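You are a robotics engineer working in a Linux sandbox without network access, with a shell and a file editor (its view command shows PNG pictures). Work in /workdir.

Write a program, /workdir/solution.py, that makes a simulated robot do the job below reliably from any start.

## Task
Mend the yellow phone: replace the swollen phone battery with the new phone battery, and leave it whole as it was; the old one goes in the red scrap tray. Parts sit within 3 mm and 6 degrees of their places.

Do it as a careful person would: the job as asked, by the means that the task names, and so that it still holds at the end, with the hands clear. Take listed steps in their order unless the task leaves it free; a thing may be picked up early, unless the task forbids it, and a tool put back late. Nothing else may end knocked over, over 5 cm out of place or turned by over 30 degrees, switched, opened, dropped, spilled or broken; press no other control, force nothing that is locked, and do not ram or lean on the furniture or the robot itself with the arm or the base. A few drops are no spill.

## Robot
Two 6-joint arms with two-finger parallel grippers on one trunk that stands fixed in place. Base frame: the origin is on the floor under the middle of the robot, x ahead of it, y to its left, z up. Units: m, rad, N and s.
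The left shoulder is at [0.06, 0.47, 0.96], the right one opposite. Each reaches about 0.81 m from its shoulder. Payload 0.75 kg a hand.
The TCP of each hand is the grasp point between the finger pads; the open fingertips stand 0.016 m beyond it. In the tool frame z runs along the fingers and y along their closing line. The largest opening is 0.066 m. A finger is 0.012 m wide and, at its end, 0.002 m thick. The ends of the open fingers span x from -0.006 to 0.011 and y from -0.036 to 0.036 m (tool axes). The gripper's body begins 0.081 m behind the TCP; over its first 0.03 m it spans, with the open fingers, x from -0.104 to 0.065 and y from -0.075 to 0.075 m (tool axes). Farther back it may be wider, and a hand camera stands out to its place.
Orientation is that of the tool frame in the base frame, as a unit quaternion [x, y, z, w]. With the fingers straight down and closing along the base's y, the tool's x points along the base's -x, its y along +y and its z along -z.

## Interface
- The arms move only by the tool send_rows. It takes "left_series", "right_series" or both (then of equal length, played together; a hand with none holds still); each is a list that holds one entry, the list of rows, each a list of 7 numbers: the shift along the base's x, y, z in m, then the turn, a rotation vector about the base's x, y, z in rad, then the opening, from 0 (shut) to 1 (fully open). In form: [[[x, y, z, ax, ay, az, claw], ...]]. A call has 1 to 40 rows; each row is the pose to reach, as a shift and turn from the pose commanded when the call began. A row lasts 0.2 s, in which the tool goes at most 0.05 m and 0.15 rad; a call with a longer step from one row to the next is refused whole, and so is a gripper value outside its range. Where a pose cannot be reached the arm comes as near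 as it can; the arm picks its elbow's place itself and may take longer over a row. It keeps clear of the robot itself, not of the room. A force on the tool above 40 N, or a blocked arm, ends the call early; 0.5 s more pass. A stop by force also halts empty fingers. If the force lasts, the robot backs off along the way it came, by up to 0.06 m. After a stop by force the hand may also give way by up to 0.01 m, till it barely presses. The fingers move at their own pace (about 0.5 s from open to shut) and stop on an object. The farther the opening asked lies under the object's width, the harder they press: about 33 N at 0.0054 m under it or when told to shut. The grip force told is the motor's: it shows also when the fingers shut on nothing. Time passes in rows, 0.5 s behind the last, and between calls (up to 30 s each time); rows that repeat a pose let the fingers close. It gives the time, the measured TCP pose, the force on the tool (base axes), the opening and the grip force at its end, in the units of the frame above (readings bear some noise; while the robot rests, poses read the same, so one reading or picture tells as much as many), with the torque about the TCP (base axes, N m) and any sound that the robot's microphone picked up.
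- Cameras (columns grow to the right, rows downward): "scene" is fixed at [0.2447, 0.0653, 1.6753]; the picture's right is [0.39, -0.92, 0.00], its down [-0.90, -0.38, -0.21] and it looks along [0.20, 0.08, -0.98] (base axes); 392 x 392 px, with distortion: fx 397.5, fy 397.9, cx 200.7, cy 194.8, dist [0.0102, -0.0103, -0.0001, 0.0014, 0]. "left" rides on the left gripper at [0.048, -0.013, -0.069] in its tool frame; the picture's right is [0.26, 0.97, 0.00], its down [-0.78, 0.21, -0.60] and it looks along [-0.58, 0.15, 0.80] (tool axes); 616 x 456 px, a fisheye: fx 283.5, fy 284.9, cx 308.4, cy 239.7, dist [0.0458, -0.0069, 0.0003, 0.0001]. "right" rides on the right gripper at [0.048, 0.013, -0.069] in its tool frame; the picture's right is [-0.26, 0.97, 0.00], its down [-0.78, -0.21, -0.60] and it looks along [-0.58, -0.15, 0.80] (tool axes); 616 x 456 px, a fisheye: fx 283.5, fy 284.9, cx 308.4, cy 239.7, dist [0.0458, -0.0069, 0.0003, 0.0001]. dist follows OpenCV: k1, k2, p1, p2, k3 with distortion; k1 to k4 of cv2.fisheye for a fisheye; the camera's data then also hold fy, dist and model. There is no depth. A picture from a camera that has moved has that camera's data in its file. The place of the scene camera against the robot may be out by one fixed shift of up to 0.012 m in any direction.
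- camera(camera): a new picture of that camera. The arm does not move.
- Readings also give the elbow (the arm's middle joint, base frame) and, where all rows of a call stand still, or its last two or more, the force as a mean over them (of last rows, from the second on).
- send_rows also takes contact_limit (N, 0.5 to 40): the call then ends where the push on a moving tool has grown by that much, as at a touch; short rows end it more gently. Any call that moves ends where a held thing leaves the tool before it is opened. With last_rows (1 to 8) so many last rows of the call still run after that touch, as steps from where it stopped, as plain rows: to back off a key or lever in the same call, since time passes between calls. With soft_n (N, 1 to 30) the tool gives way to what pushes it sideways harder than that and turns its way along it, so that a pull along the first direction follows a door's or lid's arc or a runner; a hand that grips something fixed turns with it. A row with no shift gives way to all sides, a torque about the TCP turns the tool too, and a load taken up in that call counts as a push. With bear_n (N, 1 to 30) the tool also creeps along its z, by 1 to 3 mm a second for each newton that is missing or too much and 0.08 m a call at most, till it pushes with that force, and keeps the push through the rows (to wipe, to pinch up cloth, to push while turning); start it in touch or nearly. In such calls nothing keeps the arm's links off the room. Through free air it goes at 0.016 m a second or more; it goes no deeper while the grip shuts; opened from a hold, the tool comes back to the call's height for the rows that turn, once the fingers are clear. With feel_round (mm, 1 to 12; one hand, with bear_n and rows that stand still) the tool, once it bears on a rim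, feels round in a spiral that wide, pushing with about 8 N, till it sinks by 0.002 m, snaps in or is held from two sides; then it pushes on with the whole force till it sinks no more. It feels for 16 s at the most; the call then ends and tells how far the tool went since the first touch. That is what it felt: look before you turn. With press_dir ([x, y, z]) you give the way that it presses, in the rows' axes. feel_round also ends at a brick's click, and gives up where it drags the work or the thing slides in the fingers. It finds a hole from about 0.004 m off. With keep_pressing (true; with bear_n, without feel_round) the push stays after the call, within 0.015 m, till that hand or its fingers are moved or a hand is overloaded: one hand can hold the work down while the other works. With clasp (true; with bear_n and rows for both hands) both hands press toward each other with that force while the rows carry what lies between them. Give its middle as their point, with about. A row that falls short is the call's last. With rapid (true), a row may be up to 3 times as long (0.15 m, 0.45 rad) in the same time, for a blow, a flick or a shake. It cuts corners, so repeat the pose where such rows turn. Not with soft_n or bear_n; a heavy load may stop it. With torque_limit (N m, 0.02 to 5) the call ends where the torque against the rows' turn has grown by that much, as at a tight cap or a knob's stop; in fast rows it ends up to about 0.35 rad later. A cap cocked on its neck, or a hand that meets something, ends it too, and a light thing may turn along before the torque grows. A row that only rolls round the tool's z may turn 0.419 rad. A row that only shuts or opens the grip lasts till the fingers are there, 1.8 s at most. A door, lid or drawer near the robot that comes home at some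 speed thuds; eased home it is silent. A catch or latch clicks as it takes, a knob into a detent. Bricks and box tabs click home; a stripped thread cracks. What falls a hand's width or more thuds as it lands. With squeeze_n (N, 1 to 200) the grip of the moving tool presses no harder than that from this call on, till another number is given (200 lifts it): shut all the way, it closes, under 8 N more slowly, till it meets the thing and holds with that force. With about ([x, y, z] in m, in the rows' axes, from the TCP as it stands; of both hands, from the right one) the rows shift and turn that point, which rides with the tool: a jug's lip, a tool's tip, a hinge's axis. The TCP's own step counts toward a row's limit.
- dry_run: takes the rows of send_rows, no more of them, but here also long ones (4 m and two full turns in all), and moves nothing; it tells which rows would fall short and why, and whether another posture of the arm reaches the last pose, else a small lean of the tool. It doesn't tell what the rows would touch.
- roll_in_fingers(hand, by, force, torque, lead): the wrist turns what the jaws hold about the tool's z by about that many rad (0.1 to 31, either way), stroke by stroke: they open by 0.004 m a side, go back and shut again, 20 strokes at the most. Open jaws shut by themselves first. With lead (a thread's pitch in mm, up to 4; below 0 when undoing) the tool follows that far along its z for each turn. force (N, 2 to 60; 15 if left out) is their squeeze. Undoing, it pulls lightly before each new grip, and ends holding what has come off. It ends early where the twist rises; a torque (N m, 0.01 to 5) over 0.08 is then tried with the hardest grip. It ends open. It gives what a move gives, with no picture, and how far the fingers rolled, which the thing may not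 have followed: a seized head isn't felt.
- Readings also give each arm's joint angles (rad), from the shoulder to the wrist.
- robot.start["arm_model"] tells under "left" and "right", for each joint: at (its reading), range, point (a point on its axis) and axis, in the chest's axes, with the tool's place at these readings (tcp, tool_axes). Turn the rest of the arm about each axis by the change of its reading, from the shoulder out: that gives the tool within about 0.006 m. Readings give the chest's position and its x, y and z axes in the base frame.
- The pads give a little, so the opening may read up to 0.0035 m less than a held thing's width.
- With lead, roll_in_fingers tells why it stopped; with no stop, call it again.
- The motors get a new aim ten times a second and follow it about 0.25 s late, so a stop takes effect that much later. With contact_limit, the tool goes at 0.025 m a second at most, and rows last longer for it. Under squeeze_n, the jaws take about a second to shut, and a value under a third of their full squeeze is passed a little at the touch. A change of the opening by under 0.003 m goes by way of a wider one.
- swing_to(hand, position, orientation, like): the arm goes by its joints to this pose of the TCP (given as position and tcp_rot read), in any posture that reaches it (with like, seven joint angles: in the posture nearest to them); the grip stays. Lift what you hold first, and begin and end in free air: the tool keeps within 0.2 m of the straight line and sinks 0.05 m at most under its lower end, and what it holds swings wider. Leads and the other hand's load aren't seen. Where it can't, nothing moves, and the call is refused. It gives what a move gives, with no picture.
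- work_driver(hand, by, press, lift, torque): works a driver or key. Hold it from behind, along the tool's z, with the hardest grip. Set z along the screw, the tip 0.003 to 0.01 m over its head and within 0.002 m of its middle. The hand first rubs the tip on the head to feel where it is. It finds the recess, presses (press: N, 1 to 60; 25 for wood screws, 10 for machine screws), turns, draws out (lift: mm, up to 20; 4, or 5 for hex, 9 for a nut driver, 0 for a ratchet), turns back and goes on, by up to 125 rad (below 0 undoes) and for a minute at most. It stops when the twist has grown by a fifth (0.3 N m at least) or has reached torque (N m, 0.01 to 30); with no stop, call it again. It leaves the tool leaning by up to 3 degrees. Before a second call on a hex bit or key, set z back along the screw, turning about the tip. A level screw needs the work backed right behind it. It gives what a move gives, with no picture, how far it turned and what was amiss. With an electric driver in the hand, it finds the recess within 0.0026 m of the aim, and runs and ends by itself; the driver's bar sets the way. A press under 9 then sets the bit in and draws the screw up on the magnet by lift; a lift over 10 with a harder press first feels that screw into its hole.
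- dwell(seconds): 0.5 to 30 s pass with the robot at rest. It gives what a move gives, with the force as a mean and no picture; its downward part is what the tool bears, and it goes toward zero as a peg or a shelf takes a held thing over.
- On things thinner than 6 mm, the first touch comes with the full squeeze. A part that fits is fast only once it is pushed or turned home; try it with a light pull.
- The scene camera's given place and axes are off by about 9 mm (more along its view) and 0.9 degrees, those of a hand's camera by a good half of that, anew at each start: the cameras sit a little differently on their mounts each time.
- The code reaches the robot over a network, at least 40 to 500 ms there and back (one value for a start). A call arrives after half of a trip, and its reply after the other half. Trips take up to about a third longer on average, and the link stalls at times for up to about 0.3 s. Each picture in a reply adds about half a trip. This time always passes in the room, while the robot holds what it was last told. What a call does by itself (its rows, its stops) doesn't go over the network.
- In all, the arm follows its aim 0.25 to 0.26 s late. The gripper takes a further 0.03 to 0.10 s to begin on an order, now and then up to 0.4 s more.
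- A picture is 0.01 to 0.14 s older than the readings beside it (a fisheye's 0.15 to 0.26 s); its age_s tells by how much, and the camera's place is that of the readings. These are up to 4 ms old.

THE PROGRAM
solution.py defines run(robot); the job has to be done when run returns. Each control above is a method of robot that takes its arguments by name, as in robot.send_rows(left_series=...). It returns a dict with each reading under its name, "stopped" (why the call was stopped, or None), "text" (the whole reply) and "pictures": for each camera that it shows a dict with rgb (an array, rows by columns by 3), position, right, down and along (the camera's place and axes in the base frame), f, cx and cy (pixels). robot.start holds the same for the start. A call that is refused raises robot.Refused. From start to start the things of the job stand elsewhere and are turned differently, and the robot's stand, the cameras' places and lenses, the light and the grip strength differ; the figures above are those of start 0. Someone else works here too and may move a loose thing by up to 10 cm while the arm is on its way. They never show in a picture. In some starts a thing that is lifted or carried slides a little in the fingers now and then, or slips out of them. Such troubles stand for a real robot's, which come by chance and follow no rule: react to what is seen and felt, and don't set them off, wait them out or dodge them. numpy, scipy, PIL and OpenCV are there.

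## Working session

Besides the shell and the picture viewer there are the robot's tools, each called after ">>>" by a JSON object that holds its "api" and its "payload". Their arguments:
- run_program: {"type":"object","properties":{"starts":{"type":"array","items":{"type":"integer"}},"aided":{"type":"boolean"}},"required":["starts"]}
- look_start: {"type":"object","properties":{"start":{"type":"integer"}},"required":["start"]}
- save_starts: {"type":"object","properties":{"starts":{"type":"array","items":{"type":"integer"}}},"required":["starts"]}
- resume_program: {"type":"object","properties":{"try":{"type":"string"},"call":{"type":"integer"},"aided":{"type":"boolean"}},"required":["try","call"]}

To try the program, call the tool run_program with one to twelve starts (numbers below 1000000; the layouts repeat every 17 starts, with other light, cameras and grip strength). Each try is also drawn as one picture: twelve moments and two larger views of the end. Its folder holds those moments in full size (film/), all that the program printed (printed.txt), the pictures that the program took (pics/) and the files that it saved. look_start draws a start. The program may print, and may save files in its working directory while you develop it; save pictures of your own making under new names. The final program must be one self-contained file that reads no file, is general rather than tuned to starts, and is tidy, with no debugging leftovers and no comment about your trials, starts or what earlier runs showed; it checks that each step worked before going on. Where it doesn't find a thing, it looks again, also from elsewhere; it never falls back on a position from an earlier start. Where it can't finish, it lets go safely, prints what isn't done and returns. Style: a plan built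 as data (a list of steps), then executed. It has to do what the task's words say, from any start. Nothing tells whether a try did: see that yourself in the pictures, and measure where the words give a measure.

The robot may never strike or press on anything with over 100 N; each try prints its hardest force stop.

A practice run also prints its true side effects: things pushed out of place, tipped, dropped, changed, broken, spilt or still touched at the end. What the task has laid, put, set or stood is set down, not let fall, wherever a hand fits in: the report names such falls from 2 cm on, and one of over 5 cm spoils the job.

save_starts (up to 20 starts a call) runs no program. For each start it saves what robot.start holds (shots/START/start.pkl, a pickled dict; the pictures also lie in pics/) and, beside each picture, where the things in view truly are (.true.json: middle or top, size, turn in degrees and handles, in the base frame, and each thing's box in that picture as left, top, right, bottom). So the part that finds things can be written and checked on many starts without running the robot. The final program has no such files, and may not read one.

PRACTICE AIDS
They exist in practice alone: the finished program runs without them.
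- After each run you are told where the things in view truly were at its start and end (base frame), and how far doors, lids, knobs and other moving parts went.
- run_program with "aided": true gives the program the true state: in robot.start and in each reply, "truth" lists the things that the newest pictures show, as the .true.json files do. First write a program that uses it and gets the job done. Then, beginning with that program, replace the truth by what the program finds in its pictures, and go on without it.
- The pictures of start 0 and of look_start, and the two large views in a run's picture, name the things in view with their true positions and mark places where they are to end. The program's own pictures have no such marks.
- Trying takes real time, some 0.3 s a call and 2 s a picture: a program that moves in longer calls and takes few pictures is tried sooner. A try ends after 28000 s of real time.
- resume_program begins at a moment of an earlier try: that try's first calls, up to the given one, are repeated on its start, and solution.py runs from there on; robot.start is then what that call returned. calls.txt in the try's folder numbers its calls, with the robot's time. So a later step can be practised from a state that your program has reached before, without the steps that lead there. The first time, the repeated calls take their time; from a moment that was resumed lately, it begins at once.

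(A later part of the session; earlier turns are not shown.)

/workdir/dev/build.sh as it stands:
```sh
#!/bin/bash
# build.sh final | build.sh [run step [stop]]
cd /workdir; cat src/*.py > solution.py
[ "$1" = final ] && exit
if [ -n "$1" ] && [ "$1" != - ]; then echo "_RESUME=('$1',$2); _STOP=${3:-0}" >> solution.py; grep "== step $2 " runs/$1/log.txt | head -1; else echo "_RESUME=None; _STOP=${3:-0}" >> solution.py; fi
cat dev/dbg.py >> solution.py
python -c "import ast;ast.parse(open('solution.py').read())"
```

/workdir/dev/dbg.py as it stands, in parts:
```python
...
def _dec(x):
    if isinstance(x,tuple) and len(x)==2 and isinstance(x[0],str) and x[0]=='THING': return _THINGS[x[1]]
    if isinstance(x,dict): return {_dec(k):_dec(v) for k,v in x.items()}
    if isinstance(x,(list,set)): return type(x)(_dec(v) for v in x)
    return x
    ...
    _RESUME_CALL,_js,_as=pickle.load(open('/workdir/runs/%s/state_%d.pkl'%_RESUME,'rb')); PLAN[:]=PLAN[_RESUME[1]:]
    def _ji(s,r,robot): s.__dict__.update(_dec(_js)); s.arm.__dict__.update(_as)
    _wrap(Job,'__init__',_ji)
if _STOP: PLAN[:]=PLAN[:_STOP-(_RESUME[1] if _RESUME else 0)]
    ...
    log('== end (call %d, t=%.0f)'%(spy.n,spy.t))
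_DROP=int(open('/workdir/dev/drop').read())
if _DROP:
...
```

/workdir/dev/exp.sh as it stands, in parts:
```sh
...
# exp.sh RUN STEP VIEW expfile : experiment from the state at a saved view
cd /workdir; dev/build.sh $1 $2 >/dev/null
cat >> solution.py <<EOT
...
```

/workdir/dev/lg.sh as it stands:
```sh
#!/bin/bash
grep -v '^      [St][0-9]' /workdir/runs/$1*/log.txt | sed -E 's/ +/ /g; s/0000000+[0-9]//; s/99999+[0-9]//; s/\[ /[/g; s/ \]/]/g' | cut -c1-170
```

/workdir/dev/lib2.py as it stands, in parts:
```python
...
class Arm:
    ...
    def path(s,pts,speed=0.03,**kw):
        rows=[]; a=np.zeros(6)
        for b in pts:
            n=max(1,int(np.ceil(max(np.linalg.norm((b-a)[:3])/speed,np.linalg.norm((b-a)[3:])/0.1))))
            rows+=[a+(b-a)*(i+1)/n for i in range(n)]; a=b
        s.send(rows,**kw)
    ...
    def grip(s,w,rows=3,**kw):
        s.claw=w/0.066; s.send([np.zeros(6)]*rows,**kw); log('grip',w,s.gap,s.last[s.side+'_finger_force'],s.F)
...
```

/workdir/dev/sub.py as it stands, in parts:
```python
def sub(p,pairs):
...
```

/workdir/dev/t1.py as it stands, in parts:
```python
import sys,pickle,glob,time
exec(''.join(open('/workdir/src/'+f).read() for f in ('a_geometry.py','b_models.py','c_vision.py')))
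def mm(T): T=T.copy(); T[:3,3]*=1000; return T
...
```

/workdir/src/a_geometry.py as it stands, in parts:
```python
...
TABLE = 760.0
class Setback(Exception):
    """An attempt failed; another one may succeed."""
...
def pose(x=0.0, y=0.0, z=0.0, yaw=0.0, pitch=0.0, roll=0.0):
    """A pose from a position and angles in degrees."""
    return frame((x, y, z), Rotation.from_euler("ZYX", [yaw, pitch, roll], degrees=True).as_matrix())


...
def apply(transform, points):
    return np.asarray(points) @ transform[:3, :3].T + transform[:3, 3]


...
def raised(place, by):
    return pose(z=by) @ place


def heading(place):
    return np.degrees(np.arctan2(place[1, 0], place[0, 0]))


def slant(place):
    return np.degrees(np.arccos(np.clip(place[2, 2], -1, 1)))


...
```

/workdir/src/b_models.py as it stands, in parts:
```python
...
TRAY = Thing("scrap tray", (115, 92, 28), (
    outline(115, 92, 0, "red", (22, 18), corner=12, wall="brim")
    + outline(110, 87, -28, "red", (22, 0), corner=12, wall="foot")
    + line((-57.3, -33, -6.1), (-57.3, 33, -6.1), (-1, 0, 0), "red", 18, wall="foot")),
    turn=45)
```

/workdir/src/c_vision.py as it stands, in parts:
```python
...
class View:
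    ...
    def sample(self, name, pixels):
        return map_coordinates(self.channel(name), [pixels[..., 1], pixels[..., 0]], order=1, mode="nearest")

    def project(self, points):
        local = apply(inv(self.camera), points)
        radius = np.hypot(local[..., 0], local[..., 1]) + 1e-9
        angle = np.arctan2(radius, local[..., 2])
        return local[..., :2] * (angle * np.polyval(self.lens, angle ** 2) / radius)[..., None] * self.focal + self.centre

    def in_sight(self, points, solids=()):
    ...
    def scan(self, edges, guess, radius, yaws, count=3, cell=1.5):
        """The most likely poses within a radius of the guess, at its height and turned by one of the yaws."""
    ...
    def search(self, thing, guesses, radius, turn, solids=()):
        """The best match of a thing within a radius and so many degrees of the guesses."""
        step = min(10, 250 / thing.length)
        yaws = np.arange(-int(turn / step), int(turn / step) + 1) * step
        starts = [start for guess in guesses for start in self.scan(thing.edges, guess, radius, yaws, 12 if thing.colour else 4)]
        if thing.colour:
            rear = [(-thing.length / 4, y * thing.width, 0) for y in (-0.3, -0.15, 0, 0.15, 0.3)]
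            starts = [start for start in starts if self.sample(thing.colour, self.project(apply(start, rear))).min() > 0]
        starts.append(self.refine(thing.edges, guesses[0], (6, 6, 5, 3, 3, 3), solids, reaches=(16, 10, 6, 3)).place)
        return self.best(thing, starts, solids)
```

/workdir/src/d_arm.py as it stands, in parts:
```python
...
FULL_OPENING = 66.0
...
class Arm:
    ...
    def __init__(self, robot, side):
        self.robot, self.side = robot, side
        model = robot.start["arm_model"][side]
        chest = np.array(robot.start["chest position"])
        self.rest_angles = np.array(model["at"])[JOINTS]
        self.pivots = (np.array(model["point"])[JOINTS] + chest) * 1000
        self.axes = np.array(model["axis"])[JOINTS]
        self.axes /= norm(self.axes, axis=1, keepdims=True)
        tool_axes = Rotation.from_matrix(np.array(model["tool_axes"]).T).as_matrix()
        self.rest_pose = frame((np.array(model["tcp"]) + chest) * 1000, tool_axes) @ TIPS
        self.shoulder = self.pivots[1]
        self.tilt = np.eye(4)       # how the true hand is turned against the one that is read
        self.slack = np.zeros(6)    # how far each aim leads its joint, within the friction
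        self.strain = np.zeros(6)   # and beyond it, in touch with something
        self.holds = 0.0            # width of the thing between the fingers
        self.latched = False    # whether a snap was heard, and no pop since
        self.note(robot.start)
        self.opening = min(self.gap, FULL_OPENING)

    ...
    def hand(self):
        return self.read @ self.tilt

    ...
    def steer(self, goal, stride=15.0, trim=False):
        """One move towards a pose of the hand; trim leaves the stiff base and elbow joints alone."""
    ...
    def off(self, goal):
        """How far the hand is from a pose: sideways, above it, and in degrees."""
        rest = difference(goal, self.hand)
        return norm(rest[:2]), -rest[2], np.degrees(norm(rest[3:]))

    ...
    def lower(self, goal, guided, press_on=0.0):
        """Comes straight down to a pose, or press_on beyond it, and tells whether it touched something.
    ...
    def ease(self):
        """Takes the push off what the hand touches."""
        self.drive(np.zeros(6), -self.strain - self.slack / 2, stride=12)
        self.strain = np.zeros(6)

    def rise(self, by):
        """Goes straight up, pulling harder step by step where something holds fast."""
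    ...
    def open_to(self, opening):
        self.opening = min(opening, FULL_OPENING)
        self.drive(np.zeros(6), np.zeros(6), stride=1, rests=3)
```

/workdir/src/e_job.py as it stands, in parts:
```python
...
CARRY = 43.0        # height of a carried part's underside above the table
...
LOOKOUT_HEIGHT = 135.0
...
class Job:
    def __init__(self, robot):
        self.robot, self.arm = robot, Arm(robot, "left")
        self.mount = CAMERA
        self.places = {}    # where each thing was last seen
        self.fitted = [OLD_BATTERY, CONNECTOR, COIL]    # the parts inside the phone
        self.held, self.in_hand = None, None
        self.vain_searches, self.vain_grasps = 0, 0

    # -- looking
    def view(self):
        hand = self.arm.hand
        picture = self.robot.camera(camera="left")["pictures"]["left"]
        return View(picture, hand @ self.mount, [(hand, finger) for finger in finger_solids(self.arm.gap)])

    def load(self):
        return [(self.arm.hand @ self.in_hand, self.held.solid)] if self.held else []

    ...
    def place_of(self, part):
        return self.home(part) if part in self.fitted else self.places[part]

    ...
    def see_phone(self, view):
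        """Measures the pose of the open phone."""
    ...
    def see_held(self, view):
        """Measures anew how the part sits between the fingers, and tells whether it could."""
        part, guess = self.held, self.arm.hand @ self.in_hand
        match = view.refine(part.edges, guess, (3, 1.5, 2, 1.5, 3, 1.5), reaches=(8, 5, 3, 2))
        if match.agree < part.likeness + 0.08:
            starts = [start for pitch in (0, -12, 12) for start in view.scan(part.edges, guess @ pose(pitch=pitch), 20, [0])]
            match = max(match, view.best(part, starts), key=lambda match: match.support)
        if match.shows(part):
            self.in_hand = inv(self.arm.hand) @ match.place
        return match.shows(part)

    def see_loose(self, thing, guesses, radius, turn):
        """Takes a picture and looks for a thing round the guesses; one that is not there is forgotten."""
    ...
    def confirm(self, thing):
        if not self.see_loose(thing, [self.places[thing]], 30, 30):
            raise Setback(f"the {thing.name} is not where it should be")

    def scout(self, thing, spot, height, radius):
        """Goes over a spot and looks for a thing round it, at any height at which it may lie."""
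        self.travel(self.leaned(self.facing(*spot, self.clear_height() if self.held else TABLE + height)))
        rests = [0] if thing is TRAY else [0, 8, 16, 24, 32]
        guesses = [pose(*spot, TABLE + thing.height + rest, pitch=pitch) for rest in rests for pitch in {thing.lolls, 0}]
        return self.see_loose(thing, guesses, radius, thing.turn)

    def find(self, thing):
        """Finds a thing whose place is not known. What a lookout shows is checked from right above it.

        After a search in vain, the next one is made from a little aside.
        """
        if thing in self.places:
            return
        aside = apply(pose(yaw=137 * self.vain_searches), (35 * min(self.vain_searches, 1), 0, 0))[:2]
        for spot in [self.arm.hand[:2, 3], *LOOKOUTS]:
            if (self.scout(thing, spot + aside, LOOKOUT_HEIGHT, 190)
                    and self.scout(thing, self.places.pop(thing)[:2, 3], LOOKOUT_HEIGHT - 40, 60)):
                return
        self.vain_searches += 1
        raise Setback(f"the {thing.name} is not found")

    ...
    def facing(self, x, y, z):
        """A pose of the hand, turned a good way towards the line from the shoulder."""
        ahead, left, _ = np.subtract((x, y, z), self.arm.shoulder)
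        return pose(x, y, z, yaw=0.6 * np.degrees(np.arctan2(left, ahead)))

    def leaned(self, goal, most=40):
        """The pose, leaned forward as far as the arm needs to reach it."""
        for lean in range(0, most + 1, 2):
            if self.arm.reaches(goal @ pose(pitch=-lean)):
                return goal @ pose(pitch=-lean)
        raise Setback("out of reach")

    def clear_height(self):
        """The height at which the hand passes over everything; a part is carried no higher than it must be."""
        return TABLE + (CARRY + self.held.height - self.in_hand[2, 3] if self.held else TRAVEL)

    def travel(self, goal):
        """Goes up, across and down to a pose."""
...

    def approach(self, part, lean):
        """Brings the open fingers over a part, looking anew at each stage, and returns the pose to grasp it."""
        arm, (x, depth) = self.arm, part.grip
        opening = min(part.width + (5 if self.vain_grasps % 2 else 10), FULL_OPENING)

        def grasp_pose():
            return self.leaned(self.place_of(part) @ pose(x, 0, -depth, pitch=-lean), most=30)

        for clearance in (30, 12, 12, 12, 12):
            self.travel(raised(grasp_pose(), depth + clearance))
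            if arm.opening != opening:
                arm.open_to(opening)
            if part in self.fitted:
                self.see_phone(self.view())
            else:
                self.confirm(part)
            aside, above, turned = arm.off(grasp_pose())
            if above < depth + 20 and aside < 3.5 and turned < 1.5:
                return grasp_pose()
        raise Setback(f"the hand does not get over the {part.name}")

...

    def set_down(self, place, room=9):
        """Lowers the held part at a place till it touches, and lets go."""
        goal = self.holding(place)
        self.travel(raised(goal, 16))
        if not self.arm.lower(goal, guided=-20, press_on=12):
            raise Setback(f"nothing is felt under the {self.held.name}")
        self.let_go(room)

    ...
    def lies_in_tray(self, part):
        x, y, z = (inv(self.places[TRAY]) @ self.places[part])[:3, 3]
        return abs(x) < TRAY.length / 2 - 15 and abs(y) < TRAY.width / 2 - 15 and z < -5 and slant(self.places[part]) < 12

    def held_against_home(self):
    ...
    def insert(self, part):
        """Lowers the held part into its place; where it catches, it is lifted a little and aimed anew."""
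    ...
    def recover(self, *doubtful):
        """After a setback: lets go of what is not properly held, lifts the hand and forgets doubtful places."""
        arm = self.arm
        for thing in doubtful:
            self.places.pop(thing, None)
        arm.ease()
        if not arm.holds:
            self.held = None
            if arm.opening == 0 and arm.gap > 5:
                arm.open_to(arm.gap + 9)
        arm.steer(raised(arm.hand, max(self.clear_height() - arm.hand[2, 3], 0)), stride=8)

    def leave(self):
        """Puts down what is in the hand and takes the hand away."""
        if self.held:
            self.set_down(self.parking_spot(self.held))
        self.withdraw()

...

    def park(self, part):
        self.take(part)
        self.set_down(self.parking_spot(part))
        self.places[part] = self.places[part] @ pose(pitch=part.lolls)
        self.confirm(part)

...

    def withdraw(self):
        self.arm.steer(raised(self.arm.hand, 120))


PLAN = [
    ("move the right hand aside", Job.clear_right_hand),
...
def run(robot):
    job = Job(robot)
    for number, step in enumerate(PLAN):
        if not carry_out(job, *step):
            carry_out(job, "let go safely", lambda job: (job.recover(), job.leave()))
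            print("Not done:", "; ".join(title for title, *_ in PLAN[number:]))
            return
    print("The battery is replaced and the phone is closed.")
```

View /workdir/w/m1.png

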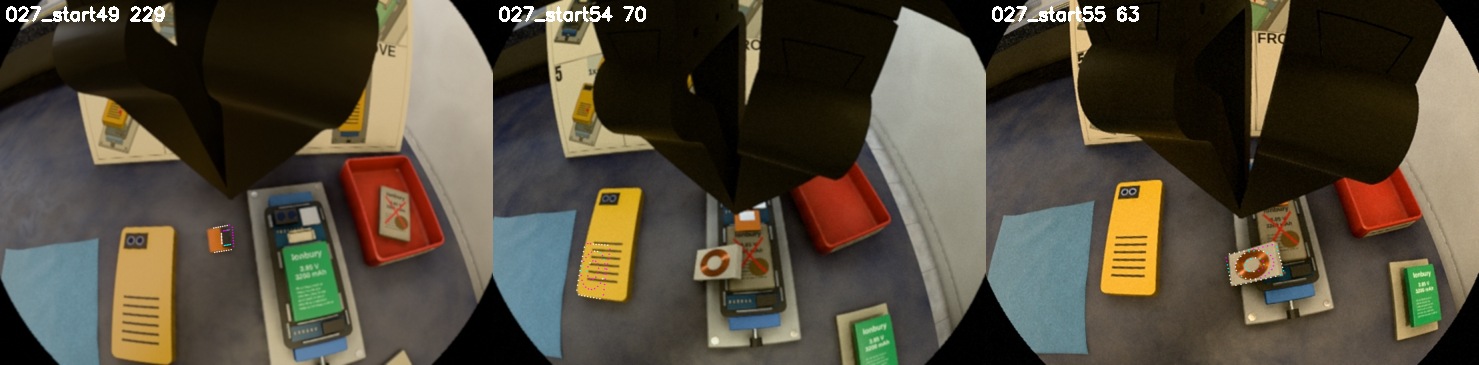

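```bash
cd /workdir && cat dev/sub.py && cat > /tmp/p.py <<'EOF'
import sys; sys.path.insert(0,'/workdir/dev')
from sub import sub
sub('e_job.py',[
("        self.vain_searches, self.vain_grasps = 0, 0\n",
 "        self.losses = 0         # how often a thing was lost or not found\n        self.vain_grasps = 0\n"),
(("    def scout(self","    def find(self"),
'''    def scout(self, thing, spot, height, radius):
        """Goes over a spot and looks for a thing round it, at any height; a lost part may also lean on something."""
        self.travel(self.leaned(self.facing(*spot, self.clear_height() if self.held else TABLE + height)))
        ways = [(0, 0, 0)]
        if thing is not TRAY:
            ways = [(rest, pitch, 0) for rest in (0, 8, 16, 24, 32) for pitch in {thing.lolls, 0}]
            if self.losses:
                ways += [(rest, 0, roll) for rest in (8, 18) for roll in (-36, -18, 18, 36)]
        guesses = [pose(*spot, TABLE + thing.height + rest, 0, pitch, roll) for rest, pitch, roll in ways]
        return self.see_loose(thing, guesses, radius, thing.turn)

'''),
("        After a search in vain, the next one is made from a little aside.","        After each loss, the lookouts are taken from a little further round."),
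("aside = apply(pose(yaw=137 * self.vain_searches), (35 * min(self.vain_searches, 1), 0, 0))[:2]","aside = apply(pose(yaw=137 * self.losses), (35 * min(self.losses, 1), 0, 0))[:2]"),
("        self.vain_searches += 1\n","        self.losses += 1\n"),
(("    def approach(self","    def set_down(self"),
'''    def grasp_pose(self, part, lean, by_ends):
        """The hand's pose to grasp a part by its sides, or else by its ends and a little downhill of its middle."""
        place, (x, depth) = self.place_of(part), part.grip
        if by_ends:
            place = min((place @ pose(yaw=yaw) for yaw in (-90, 90)), key=lambda turned: abs(heading(turned) + 45))
            dip = np.degrees(np.arcsin(-place[2, 0]))
            x, lean = 0.25 * dip, max(dip, 0)
        return self.leaned(place @ pose(x, 0, -depth, pitch=-lean), most=30)

    def approach(self, part, opening, *way):
        """Brings the open fingers over a part, looking anew at each stage, and returns the pose to grasp it."""
        arm, depth = self.arm, part.grip[1]
        for clearance in (30, 12, 12, 12, 12):
            self.travel(raised(self.grasp_pose(part, *way), depth + clearance))
            if arm.opening != opening:
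                arm.open_to(opening)
            if part in self.fitted:
                self.see_phone(self.view())
            else:
                self.confirm(part)
            goal = self.grasp_pose(part, *way)
            aside, above, turned = arm.off(goal)
            if above < depth + 20 and aside < 3.5 and turned < 1.5:
                return goal
        raise Setback(f"the hand does not get over the {part.name}")

    def pick_up(self, part, lean=0.0):
        """Grasps and lifts a part: by its sides, then with a narrower opening, then by its ends."""
        if self.held is part:
            return
        if part not in self.fitted:
            self.find(part)
        way = (self.vain_grasps + 2 * (slant(self.place_of(part)) > 25)) % 3
        by_ends = way == 2 and part not in self.fitted and part.length < FULL_OPENING - 3
        span = part.length if by_ends else part.width
        self.vain_grasps += 1
        arm, goal = self.arm, self.approach(part, min(span + (5 if way == 1 else 10), FULL_OPENING), lean, by_ends)
        place = self.place_of(part)
        for _ in range(3):
            arm.lower(goal, guided=part.grip[1] + 1)
            if arm.off(goal)[1] > -1.7:
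                break
            arm.rise(5)
        if abs(arm.off(goal)[1]) > 2:
            raise Setback(f"the fingers do not get round the {part.name}")
        self.in_hand = inv(arm.hand) @ place
        self.in_hand[1, 3] = 0
        arm.open_to(0)
        if abs(arm.gap - (span - 1)) > 3:
            raise Setback(f"the fingers missed the {part.name}")
        self.held, arm.holds, self.vain_grasps = part, span, 0
        self.places.pop(part, None)
        if part in self.fitted:
            self.fitted.remove(part)
        arm.rise(max(TABLE + CARRY + part.height - place[2, 3], 12))
        self.see_held(self.view())

    def take(self, part, lean=0.0):
        """Gets a part into the hand by its sides; one that was caught by its ends is laid down in the open first."""
        self.pick_up(part, lean)
        if self.arm.holds != part.width:
            self.park(part)
            self.pick_up(part, lean)

    def let_go(self, room=9):
        arm, part, span = self.arm, self.held, self.arm.holds
        self.places[part] = arm.hand @ self.in_hand
        self.held, arm.holds = None, 0.0
        arm.ease()
        arm.open_to(span + room)
        arm.rise(part.grip[1] + 25)

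'''),
("            self.held = None\n            if arm.opening == 0","            self.losses += self.held is not None\n            self.held = None\n            if arm.opening == 0"),
("    def park(self, part):\n        self.take(part)","    def park(self, part):\n        self.pick_up(part)"),
])
EOF
python /tmp/p.py && grep -n "vain_searches" src/*.py; grep -n "call 65\|call 68\|call 61\|call 140\|call 124" runs/027_start{47,54,55,45,46}/log.txt; python - <<'EOF'
import pickle,glob
d=pickle.load(open(glob.glob('/workdir/shots/*/start.pkl')[0],'rb')); print(d['arm_model']['left']['range'])
EOF
```

```text
def sub(p,pairs):
    p='/workdir/src/'+p; s=open(p).read()
    for a,b in pairs:
        if isinstance(a,tuple):
            i=s.index(a[0]); j=s.index(a[1],i); s=s[:i]+b+s[j:]
        else:
            assert s.count(a)==1,(p,a,s.count(a)); s=s.replace(a,b)
    open(p,'w').write(s)
runs/027_start47/log.txt:83:== step 4 take out the charging coil plate (call 65, t=113)
runs/027_start54/log.txt:87:== step 4 take out the charging coil plate (call 68, t=115)
runs/027_start55/log.txt:80:== step 4 take out the charging coil plate (call 61, t=117)
runs/027_start45/log.txt:169:== step 6 put the swollen battery in the scrap tray (call 140, t=238)
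runs/027_start46/log.txt:153:== step 6 put the swollen battery in the scrap tray (call 124, t=217)
[[-3.05433, 3.05433], [-1.81514, 1.22173], [0.0, 0.0], [0.03491, 3.10669], [-3.05433, 3.05433], [-1.8326, 2.19911], [-3.05433, 3.05433]]
```

```bash
cd /workdir && echo 0 > dev/drop && python - <<'EOF'
p='dev/dbg.py'; s=open(p).read()
s=s.replace("    def _ji(s,r,robot): s.__dict__.update(_dec(_js)); s.arm.__dict__.update(_as)\n",
"""    if _LOST: _RESUME_CALL=_LOST[0]
    def _ji(s,r,robot):
        s.__dict__.update(_dec(_js)); s.arm.__dict__.update(_as)
        if _LOST:
            th=globals()[_LOST[1]]; s.places.pop(th,None); s.losses=1; s.fitted=[p for p in s.fitted if p is not th]; s.arm.opening=0; s.arm.slack*=0
""")
open(p,'w').write(s)
p='dev/build.sh'; s=open(p).read()
s=s.replace("cat dev/dbg.py >>","echo \"_LOST=${LOST:-None}\" >> solution.py\ncat dev/dbg.py >>")
open(p,'w').write(s)
EOF
LOST="(68,'COIL')" dev/build.sh 027_start54 4 5
```

```text
== step 4 take out the charging coil plate (call 42, t=79)
```

>>> {"api": "resume_program", "payload": {"try": "027_start54", "call": 68, "aided": true}}

```text
start 54: the program ran to its end; ended at 191 s after 47 calls; force stops 0; side effects: none; picture: runs/028_start54/film.png
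truly, at the start (base frame, m): new phone battery middle [0.377, 0.029, 0.778], turned -91.0 degrees; phone back cover middle [0.495, 0.138, 0.787], turned -90.0 degrees; red scrap tray top [0.548, 0.031, 0.764], turned -78.0 degrees; battery rest middle [0.377, 0.029, 0.767], turned -91.0 degrees; red scrap tray middle [0.548, 0.031, 0.774], turned -78.0 degrees; microfibre cloth middle [0.447, 0.432, 0.761], its own corners [[0.548, 0.352, 0.761], [0.529, 0.528, 0.761], [0.352, 0.51, 0.761], [0.371, 0.334, 0.761]], 100% lying open; phone repair leaflet middle [0.739, 0.201, 0.893], turned -88.0 degrees
truly, at the end (base frame, m): new phone battery middle [0.377, 0.029, 0.778], turned -91.0 degrees; charging coil plate middle [0.405, 0.247, 0.764], turned -90.0 degrees; battery connector middle [0.517, 0.138, 0.787], turned -90.0 degrees; phone back cover middle [0.507, 0.286, 0.767], turned -90.0 degrees; swollen phone battery middle [0.484, 0.138, 0.783], turned -90.0 degrees; red scrap tray top [0.548, 0.031, 0.764], turned -78.0 degrees; microfibre cloth middle [0.447, 0.432, 0.761], its own corners [[0.548, 0.352, 0.761], [0.529, 0.528, 0.761], [0.352, 0.51, 0.761], [0.371, 0.334, 0.761]], 100% lying open; battery rest middle [0.377, 0.029, 0.767], turned -91.0 degrees; red scrap tray middle [0.548, 0.031, 0.774], turned -78.0 degrees; phone repair leaflet middle [0.739, 0.201, 0.893], turned -88.0 degrees
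The battery is replaced and the phone is closed.
```

```bash
cd /workdir && r=$(ls -t runs | head -1); echo $r; dev/lg.sh $r | head -50
```

```text
028_start54
== step 4 take out the charging coil plate (call 68, t=0)
 loose@71 charging coil plate [482.2 168.7 783.9] [-9.9 -2.1 -38.1] 1.00/0.85* [([0.48, 0.168, 0.778], -7.0, 37)]
 loose@73 charging coil plate [483.7 169.9 782.6] [-10.4 -0.9 -37.5] 1.00/0.81* [([0.48, 0.168, 0.778], -7.0, 37)]
 open 40 40.0 [0.7 0.4 -0.6] [487.4 172.7 810.5]
 loose@80 charging coil plate [475. 168.7 780.6] [-13. 0.8 -33.6] 0.97/0.97* [([0.48, 0.168, 0.778], -7.0, 37)]
 loose@85 charging coil plate [475.2 167. 780.8] [-11.8 -0.5 -35.8] 1.00/0.89* [([0.48, 0.168, 0.778], -7.0, 37)]
 loose@88 charging coil plate [474.4 166.8 780.4] [-12.5 0.4 -35.2] 1.00/0.96* [([0.48, 0.168, 0.778], -7.0, 37)]
 loose@90 charging coil plate [474.9 166.7 780.2] [-13.4 1.1 -35.6] 1.00/0.93* [([0.48, 0.168, 0.778], -7.0, 37)]
 loose@94 charging coil plate [474.9 166.7 779.9] [-12.9 0.7 -35.5] 1.00/0.99* [([0.48, 0.168, 0.778], -7.0, 37)]
 lower False [0.1 0.2 0.7] [-0. 0.4 0.] [-0.7 0.7 1.3]
 open 0 28.8 [-1.2 0.8 3.9] [476.1 171.1 771.2]
 rose [476.9 171.1 804.7]
 held@103 [9.6 0.1 3.5] [89.8 -0.2 0.7] 0.88/0.90
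 lower True [-0.6 -0. 1.5] [0.7 -0.3 -0.] [-2.1 1. 7.2]
 ease [0.3 0.7 4.3] [406.2 253.2 764.9]
 open 39 38.8 [-0.2 0.4 0.9] [406. 252.2 764.9]
 rose [405.4 252.7 795.1]
 loose@115 charging coil plate [404. 246.2 769.7] [-4. 1.5 2.9] 1.00/1.00* [([0.405, 0.247, 0.764], 0.0, 0)]
== end (call 115, t=191)
```

```bash
cd /workdir && LOST="(65,'COIL')" dev/build.sh 027_start47 4 5
```

```text
== step 4 take out the charging coil plate (call 44, t=82)
```

>>> {"api": "resume_program", "payload": {"try": "027_start47", "call": 65, "aided": true}}

```text
start 47: the program ran to its end; ended at 234 s after 73 calls; force stops 0; side effects: none; picture: runs/029_start47/film.png
truly, at the start (base frame, m): new phone battery middle [0.366, 0.018, 0.778], turned -128.0 degrees; phone back cover middle [0.495, 0.138, 0.787], turned -90.0 degrees; red scrap tray top [0.563, 0.017, 0.764], turned -76.0 degrees; battery rest middle [0.366, 0.018, 0.767], turned -128.0 degrees; microfibre cloth middle [0.447, 0.432, 0.761], its own corners [[0.548, 0.352, 0.761], [0.529, 0.528, 0.761], [0.352, 0.51, 0.761], [0.371, 0.334, 0.761]], 100% lying open; red scrap tray middle [0.563, 0.017, 0.774], turned -76.0 degrees
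truly, at the end (base frame, m): new phone battery middle [0.366, 0.018, 0.778], turned -128.0 degrees; charging coil plate middle [0.395, 0.232, 0.764], turned -88.0 degrees; battery connector middle [0.517, 0.138, 0.787], turned -90.0 degrees; phone back cover middle [0.486, 0.286, 0.767], turned -89.0 degrees; swollen phone battery middle [0.484, 0.138, 0.783], turned -90.0 degrees; red scrap tray top [0.563, 0.017, 0.764], turned -76.0 degrees; microfibre cloth middle [0.447, 0.432, 0.761], its own corners [[0.548, 0.352, 0.761], [0.529, 0.528, 0.761], [0.352, 0.51, 0.761], [0.371, 0.334, 0.761]], 100% lying open; battery rest middle [0.366, 0.018, 0.767], turned -128.0 degrees; red scrap tray middle [0.563, 0.017, 0.774], turned -76.0 degrees; phone repair leaflet middle [0.764, 0.172, 0.893], turned -90.0 degrees
take out the charging coil plate: the fingers do not get round the charging coil plate
take out the charging coil plate: the fingers do not get round the charging coil plate
The battery is replaced and the phone is closed.
```

```bash
cd /workdir && r=$(ls -t runs | head -1); echo $r; dev/lg.sh $r | grep -v loose | head -50;  LOST="(140,'OLD_BATTERY')" dev/build.sh 027_start45 6 7
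```

```text
029_start47
== step 4 take out the charging coil plate (call 65, t=0)
 open 59 59.0 [-0.2 0. 1.3] [412.7 206.4 797.1]
 lower True [0.6 -0.1 4.1] [-0.1 0.2 -0.] [-3.9 3.8 6.5]
 ## SETBACK the fingers do not get round the charging coil plate 
 ease [-1.7 1.4 8.1] [415.2 206.3 767.5]
== step 4 take out the charging coil plate (call 88, t=152)
 open 54 54.0 [0.6 0.5 1.4] [414.5 208.1 797.1]
 lower True [1.7 -1.2 4.4] [-0.2 -0.3 0.1] [-2.1 2.2 6.8]
 ## SETBACK the fingers do not get round the charging coil plate 
 ease [-0.2 0.2 6.2] [416.4 205.1 767.8]
== step 4 take out the charging coil plate (call 101, t=171)
 open 40 40.0 [-1. -0.4 0.8] [415.4 206.8 799.3]
 lower False [-0.1 0.7 -0.3] [0.3 0.9 0.5] [-1.2 1. 2.]
 open 0 28.8 [-0.6 0.1 5.3] [410.5 203.3 762.7]
 rose [410.2 203.7 806.5]
 held@126 [1.1 -0. 5.6] [89.5 -1. 3.2] 0.88/0.90
 lower True [-0.1 0.1 1.1] [-0.1 0.1 0.1] [-2.5 1.5 6.7]
 ease [0.3 0.3 3.7] [394. 230. 763.4]
 open 39 38.9 [0.8 -0.4 0.3] [393.5 230.1 763.3]
 rose [392.4 231.1 792.9]
== end (call 138, t=233)
== step 6 put the swollen battery in the scrap tray (call 108, t=184)
```

>>> {"api": "resume_program", "payload": {"try": "027_start45", "call": 140, "aided": true}}

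```text
start 45: the program ran to its end; ended at 453 s after 121 calls; force stops 0; side effects: none; picture: runs/030_start45/film.png
truly, at the start (base frame, m): new phone battery middle [0.385, 0.041, 0.778], turned -110.0 degrees; phone back cover middle [0.495, 0.138, 0.787], turned -90.0 degrees; red scrap tray top [0.529, 0.005, 0.764], turned -91.0 degrees; battery rest middle [0.385, 0.041, 0.767], turned -110.0 degrees; red scrap tray middle [0.529, 0.005, 0.774], turned -91.0 degrees; microfibre cloth middle [0.447, 0.432, 0.761], its own corners [[0.548, 0.352, 0.761], [0.529, 0.528, 0.761], [0.352, 0.51, 0.761], [0.371, 0.334, 0.761]], 100% lying open; phone repair leaflet middle [0.723, 0.24, 0.893], turned -91.0 degrees
truly, at the end (base frame, m): new phone battery middle [0.385, 0.041, 0.778], turned -110.0 degrees; charging coil plate middle [0.395, 0.235, 0.764], turned -89.0 degrees; battery connector middle [0.505, 0.213, 0.763], turned -90.0 degrees; phone back cover middle [0.493, 0.282, 0.767], turned -89.0 degrees; swollen phone battery middle [0.527, -0.013, 0.767], turned -109.0 degrees; red scrap tray top [0.533, -0.009, 0.764], turned -88.0 degrees; red scrap tray middle [0.533, -0.009, 0.774], turned -88.0 degrees; battery rest middle [0.385, 0.041, 0.767], turned -110.0 degrees; phone repair leaflet middle [0.723, 0.24, 0.893], turned -91.0 degrees
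put the swollen battery in the scrap tray: the fingers do not get round the swollen battery
put the swollen battery in the scrap tray: the fingers do not get round the swollen battery
The battery is replaced and the phone is closed.
```

```bash
cd /workdir && r=$(ls -t runs | head -1); echo $r; dev/lg.sh $r | sed 's/\[(\[.*//' | head -70;  LOST="(124,'OLD_BATTERY')" dev/build.sh 027_start46 6 7
```

```text
030_start45
== step 6 put the swollen battery in the scrap tray (call 140, t=0)
 loose@144 swollen battery [521.6 67.1 765.6] [0.4 -3.6 -0.2] 1.00/0.99* 
 loose@146 swollen battery [519.8 65.7 768.7] [0.8 -1.4 0.3] 1.00/0.96* 
 loose@148 scrap tray [532. -4.8 784.5] [-0.2 0. 0.9] 0.66/1.00* 
 loose@150 scrap tray [527.8 -9. 795.7] [0.1 0.2 0.1] 0.95/1.00* 
 open 50 49.9 [-1.1 0.8 0.4] [519.3 66.4 798.]
 loose@155 swollen battery [516.3 60. 770.2] [0. 0.5 -0.] 1.00/0.72* 
 loose@162 swollen battery [516.6 60.7 771.1] [-0.1 0.7 -0.6] 1.00/0.73* 
 lower True [-0.1 0.1 10.4] [1. -0.5 0.2] [-5.1 2.6 6.9]
 ## SETBACK the fingers do not get round the swollen battery 
 ease [-2.2 1.2 0.5] [516.4 61. 777.2]
== step 6 put the swollen battery in the scrap tray (call 168, t=290)
 open 45 45.0 [-1. -0.9 1.2] [516.7 62.2 799.5]
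 loose@172 swollen battery [516.7 60.6 770.4] [-0.3 0.4 -1.1] 1.00/0.74* 
 loose@175 swollen battery [516.6 61. 770.9] [0.1 0.7 -0.2] 1.00/0.73* 
 lower True [-0.9 -0.5 10.9] [-0.4 -0.8 -0.] [-7.7 4.2 8.7]
 ## SETBACK the fingers do not get round the swollen battery 
 ease [-0.8 -0.2 2.] [515.5 60.7 777.5]
== step 6 put the swollen battery in the scrap tray (call 179, t=306)
 loose@183 swollen battery [520.5 69.3 769.2] [1.3 -0.4 1.4] 1.00/0.99* 
 loose@187 swollen battery [520.2 65.8 769.4] [0.9 -1.3 0.7] 1.00/0.95* 
 loose@189 scrap tray [539.3 -16. 785.] [3. -1.5 1.5] 0.50/0.97* 
 loose@192 scrap tray [531.5 -22.5 795.7] [2.4 0.3 -0.2] 0.94/1.00* 
 open 66.0 65.9 [2. -1.4 0.6] [522. 66.6 797.5]
 loose@197 swollen battery [518.6 64.5 767.8] [1.7 -4.8 3.2] 1.00/0.90* 
 loose@200 swollen battery [516.6 62.9 768.3] [1.3 -4.6 3.] 1.00/0.90* 
 lower False [-0.3 0.5 -0.1] [0. 0.5 0.2] [-4.4 4.3 0.9]
 open 0 60.8 [-5.2 4.7 0.8] [516. 63.2 763.9]
 rose [516.2 62.6 807.1]
 held@211 [1. 0. 5.1] [89.6 0.3 8.8] 0.93/0.85
 lower True [-0.2 0.1 2.7] [-0.6 0.3 -0.1] [-1.8 0.6 6.4]
 ease [-0.7 -0.4 1.1] [382.7 292.3 765.1]
 open 71 65.9 [-0.6 0.1 1.2] [382.6 292.2 765.]
 rose [381.8 292.2 795.]
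 loose@222 swollen battery [385.2 294.6 766.1] [0.9 -4.8 4.9] 1.00/0.90* 
 open 50 49.9 [1.7 -1.1 -1.4] [385.5 294.6 797.2]
 loose@228 swollen battery [368.2 279.5 767.8] [-1.4 4.3 -3.5] 0.98/0.91* 
 loose@233 swollen battery [372.5 279.6 769.3] [-2. 3.5 -3.6] 1.00/0.82* 
 lower False [0.5 -2.1 0.1] [-0.1 -0.9 -0.7] [0.8 -1.2 0.7]
 open 0 38.6 [1. 0.4 1.4] [373.2 277.8 764.8]
 rose [371.6 279.4 805.4]
 held@245 [-4.1 -0.3 6.3] [-0.9 28.2 -1.] 0.93/0.73*
 held@248 [-3.4 -0.1 5.] [-0.2 28.2 0.6] 0.93/0.84
 loose@249 scrap tray [528.4 -24.5 796.1] [1.6 1. -0.4] 0.46/1.00* 
 lower True [0.8 -1. 5.2] [-0.4 -0.1 0.1] [0.6 -1. 4.7]
 ease [0. 1.4 1.6] [526.1 -30.9 781.4]
 open 46 45.8 [-0.1 0.4 -0.2] [526.3 -30.8 781.4]
 rose [525.8 -30.5 808.9]
 loose@261 swollen battery [526.2 -29.6 777.4] [-18.5 -0.3 1.2] 1.00/0.77* 
== end (call 261, t=453)
== step 6 put the swollen battery in the scrap tray (call 95, t=167)
```

>>> {"api": "resume_program", "payload": {"try": "027_start46", "call": 124, "aided": true}}

```text
start 46: the program ran to its end; ended at 386 s after 95 calls; force stops 0; side effects: none; picture: runs/031_start46/film.png
truly, at the start (base frame, m): new phone battery middle [0.402, -0.012, 0.778], turned -83.0 degrees; phone back cover middle [0.495, 0.138, 0.787], turned -90.0 degrees; red scrap tray top [0.528, 0.03, 0.764], turned -88.0 degrees; battery rest middle [0.402, -0.012, 0.767], turned -83.0 degrees; red scrap tray middle [0.528, 0.03, 0.774], turned -88.0 degrees; microfibre cloth middle [0.447, 0.432, 0.761], its own corners [[0.548, 0.352, 0.761], [0.529, 0.528, 0.761], [0.352, 0.51, 0.761], [0.371, 0.334, 0.761]], 100% lying open; phone repair leaflet middle [0.731, 0.215, 0.893], turned -88.0 degrees
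truly, at the end (base frame, m): new phone battery middle [0.402, -0.012, 0.778], turned -83.0 degrees; charging coil plate middle [0.396, 0.237, 0.764], turned -89.0 degrees; battery connector middle [0.505, 0.216, 0.763], turned -90.0 degrees; phone back cover middle [0.493, 0.287, 0.767], turned -90.0 degrees; swollen phone battery middle [0.521, 0.025, 0.767], turned -110.0 degrees; red scrap tray top [0.528, 0.03, 0.764], turned -88.0 degrees; red scrap tray middle [0.528, 0.03, 0.774], turned -88.0 degrees; battery rest middle [0.402, -0.012, 0.767], turned -83.0 degrees; phone repair leaflet middle [0.731, 0.215, 0.893], turned -88.0 degrees; microfibre cloth middle [0.447, 0.432, 0.761], its own corners [[0.548, 0.352, 0.761], [0.529, 0.528, 0.761], [0.352, 0.51, 0.761], [0.371, 0.334, 0.761]], 100% lying open
truly, parts that move: kitchen scale tare button slides from 0 (shut) to 2 (open) mm: -0 at the start, -0 to -0 on the way, -0 at the end
The battery is replaced and the phone is closed.
```

```bash
cd /workdir && r=$(ls -t runs | head -1); echo $r; dev/lg.sh $r | sed 's/\[(\[.*//' | head -50
```

```text
031_start46
== step 6 put the swollen battery in the scrap tray (call 124, t=0)
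 loose@128 swollen battery [502.6 92.6 787.8] [6. -6.5 -22.9] 0.93/0.73* 
 loose@131 swollen battery [505. 91.6 782.1] [2.6 -0.1 -35.7] 1.00/0.93* 
 loose@133 scrap tray False 0.75/0.73* 
 loose@136 scrap tray False 0.70/0.75* 
 loose@138 scrap tray False 0.89/0.00* 
 loose@141 scrap tray False 0.89/0.00* 
 loose@144 scrap tray [531.5 32.9 787.9] [3. 1.3 1.3] 0.52/0.97* 
 loose@148 scrap tray [529.5 27.9 785.3] [3.9 -2.4 2.2] 0.72/0.83* 
 open 66.0 65.9 [2.3 -1.9 -1.6] [504.9 94.8 808.6]
 loose@155 swollen battery [498. 88.6 783.8] [0.3 2. -32.7] 1.00/0.90* 
 loose@161 swollen battery [498.5 88.4 783.4] [0.3 2.1 -32.6] 1.00/0.92* 
 lower False [1.2 -0.2 0.3] [-0.8 -0.8 0.1] [-0.6 0.2 0.1]
 open 0 61.0 [-0.7 0.6 1.2] [499.2 92.7 775.3]
 rose [499.2 92.8 800.7]
 held@178 [7.7 -0. 5.6] [89.5 1.7 -2.8] 0.93/0.82
 lower True [0.3 -0.7 2.1] [-0.5 0.1 -0.3] [-2.5 1.8 12.8]
 ease [0.5 0.6 7.4] [383.5 309.7 762.5]
 open 71 65.9 [0.4 -0.3 -1.] [383.5 309.7 762.6]
 rose [381.6 311.1 792.5]
 loose@189 swollen battery [383. 302.6 766.1] [0.7 1.7 2.1] 1.00/0.93* 
 open 50 50.0 [1.9 -0.3 -0.6] [383.7 303.7 797.6]
 loose@192 swollen battery [386.5 303.8 768.5] [-0.3 0.5 -2.4] 1.00/1.00* 
 loose@194 swollen battery [386.5 303.8 767.8] [-0.2 0.5 -1.8] 1.00/0.97* 
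 lower False [0.5 -0.2 0.7] [-0.5 0.3 0.3] [-0.7 0.4 0.8]
 open 0 39.0 [-0.7 1.4 2.6] [386.4 303.1 763.7]
 rose [384.6 303.8 806.]
 held@202 [3.2 0.7 0.] [-1. 17.6 -0.7] 0.94/0.72
 held@205 [1.6 0.2 2.5] [-0. 17.4 1.5] 0.93/0.78
 loose@206 scrap tray [533.1 30.3 786.2] [2. 0.5 -0.8] 0.65/1.00* 
 lower True [0.5 -1.3 0.3] [-0.5 0.1 -0.4] [1.7 -1.5 4.5]
 ease [0.3 0.2 1.4] [524.9 25. 766.8]
 open 46 46.0 [0.8 -0.7 0.4] [525.6 25.1 767.]
 rose [524.9 24.6 794.9]
 loose@219 swollen battery [527.8 24.4 765.8] [-19.4 -0. 1.8] 1.00/0.86* 
== end (call 219, t=385)
```

```bash
cd /workdir && cat > /tmp/p.py <<'EOF'
import sys; sys.path.insert(0,'/workdir/dev')
from sub import sub
sub('c_vision.py',[
("""        return local[..., :2] * (angle * np.polyval(self.lens, angle ** 2) / radius)[..., None] * self.focal + self.centre
""","""        bent = angle * np.polyval(self.lens, angle ** 2)
        return local[..., :2] * (bent / radius)[..., None] * self.focal + self.centre
"""),
("""        starts = [start for guess in guesses for start in self.scan(thing.edges, guess, radius, yaws, 12 if thing.colour else 4)]
""","""        count = 12 if thing.colour else 4
        starts = [start for guess in guesses for start in self.scan(thing.edges, guess, radius, yaws, count)]
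"""),
("""            starts = [start for start in starts if self.sample(thing.colour, self.project(apply(start, rear))).min() > 0]
""","""            starts = [start for start in starts
                      if self.sample(thing.colour, self.project(apply(start, rear))).min() > 0]
"""),
])
sub('d_arm.py',[("        self.latched = False    # whether","        self.latched = False        # whether")])
sub('e_job.py',[
("""            starts = [start for pitch in (0, -12, 12) for start in view.scan(part.edges, guess @ pose(pitch=pitch), 20, [0])]
""","""            starts = [start for pitch in (0, -12, 12)
                      for start in view.scan(part.edges, guess @ pose(pitch=pitch), 20, [0])]
"""),
("""        return abs(x) < TRAY.length / 2 - 15 and abs(y) < TRAY.width / 2 - 15 and z < -5 and slant(self.places[part]) < 12
""","""        inside = abs(x) < TRAY.length / 2 - 15 and abs(y) < TRAY.width / 2 - 15 and z < -5
        return inside and slant(self.places[part]) < 12
"""),
("""    def leave(self):
        \"\"\"Puts down what is in the hand and takes the hand away.\"\"\"
""","""    def leave(self):
        \"\"\"Puts down what is in the hand and takes the hand away.\"\"\"
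        self.recover()
"""),
("lambda job: (job.recover(), job.leave()))","Job.leave)"),
("""    def withdraw(self):
        self.arm.steer(raised(self.arm.hand, 120))
""","""    def withdraw(self):
        self.arm.steer(pose(*self.arm.hand[:2, 3], TABLE + LOOKOUT_HEIGHT + 30, yaw=heading(self.arm.hand)))
        if self.arm.hand[2, 3] < TABLE + LOOKOUT_HEIGHT:
            raise Setback("the hand is not clear of the work")
"""),
("        self.places = {}    # where","        self.places = {}        # where"),
])
EOF
python /tmp/p.py; dev/build.sh final; awk 'length>120{print FILENAME": "FNR": "length}' solution.py; python -m pyflakes solution.py 2>&1 | head; python -c "import solution"; wc -l solution.py; grep -n "open(\|pickle\|truth" solution.py
```

```text
python3.13: No module named pyflakes
1016 solution.py
```

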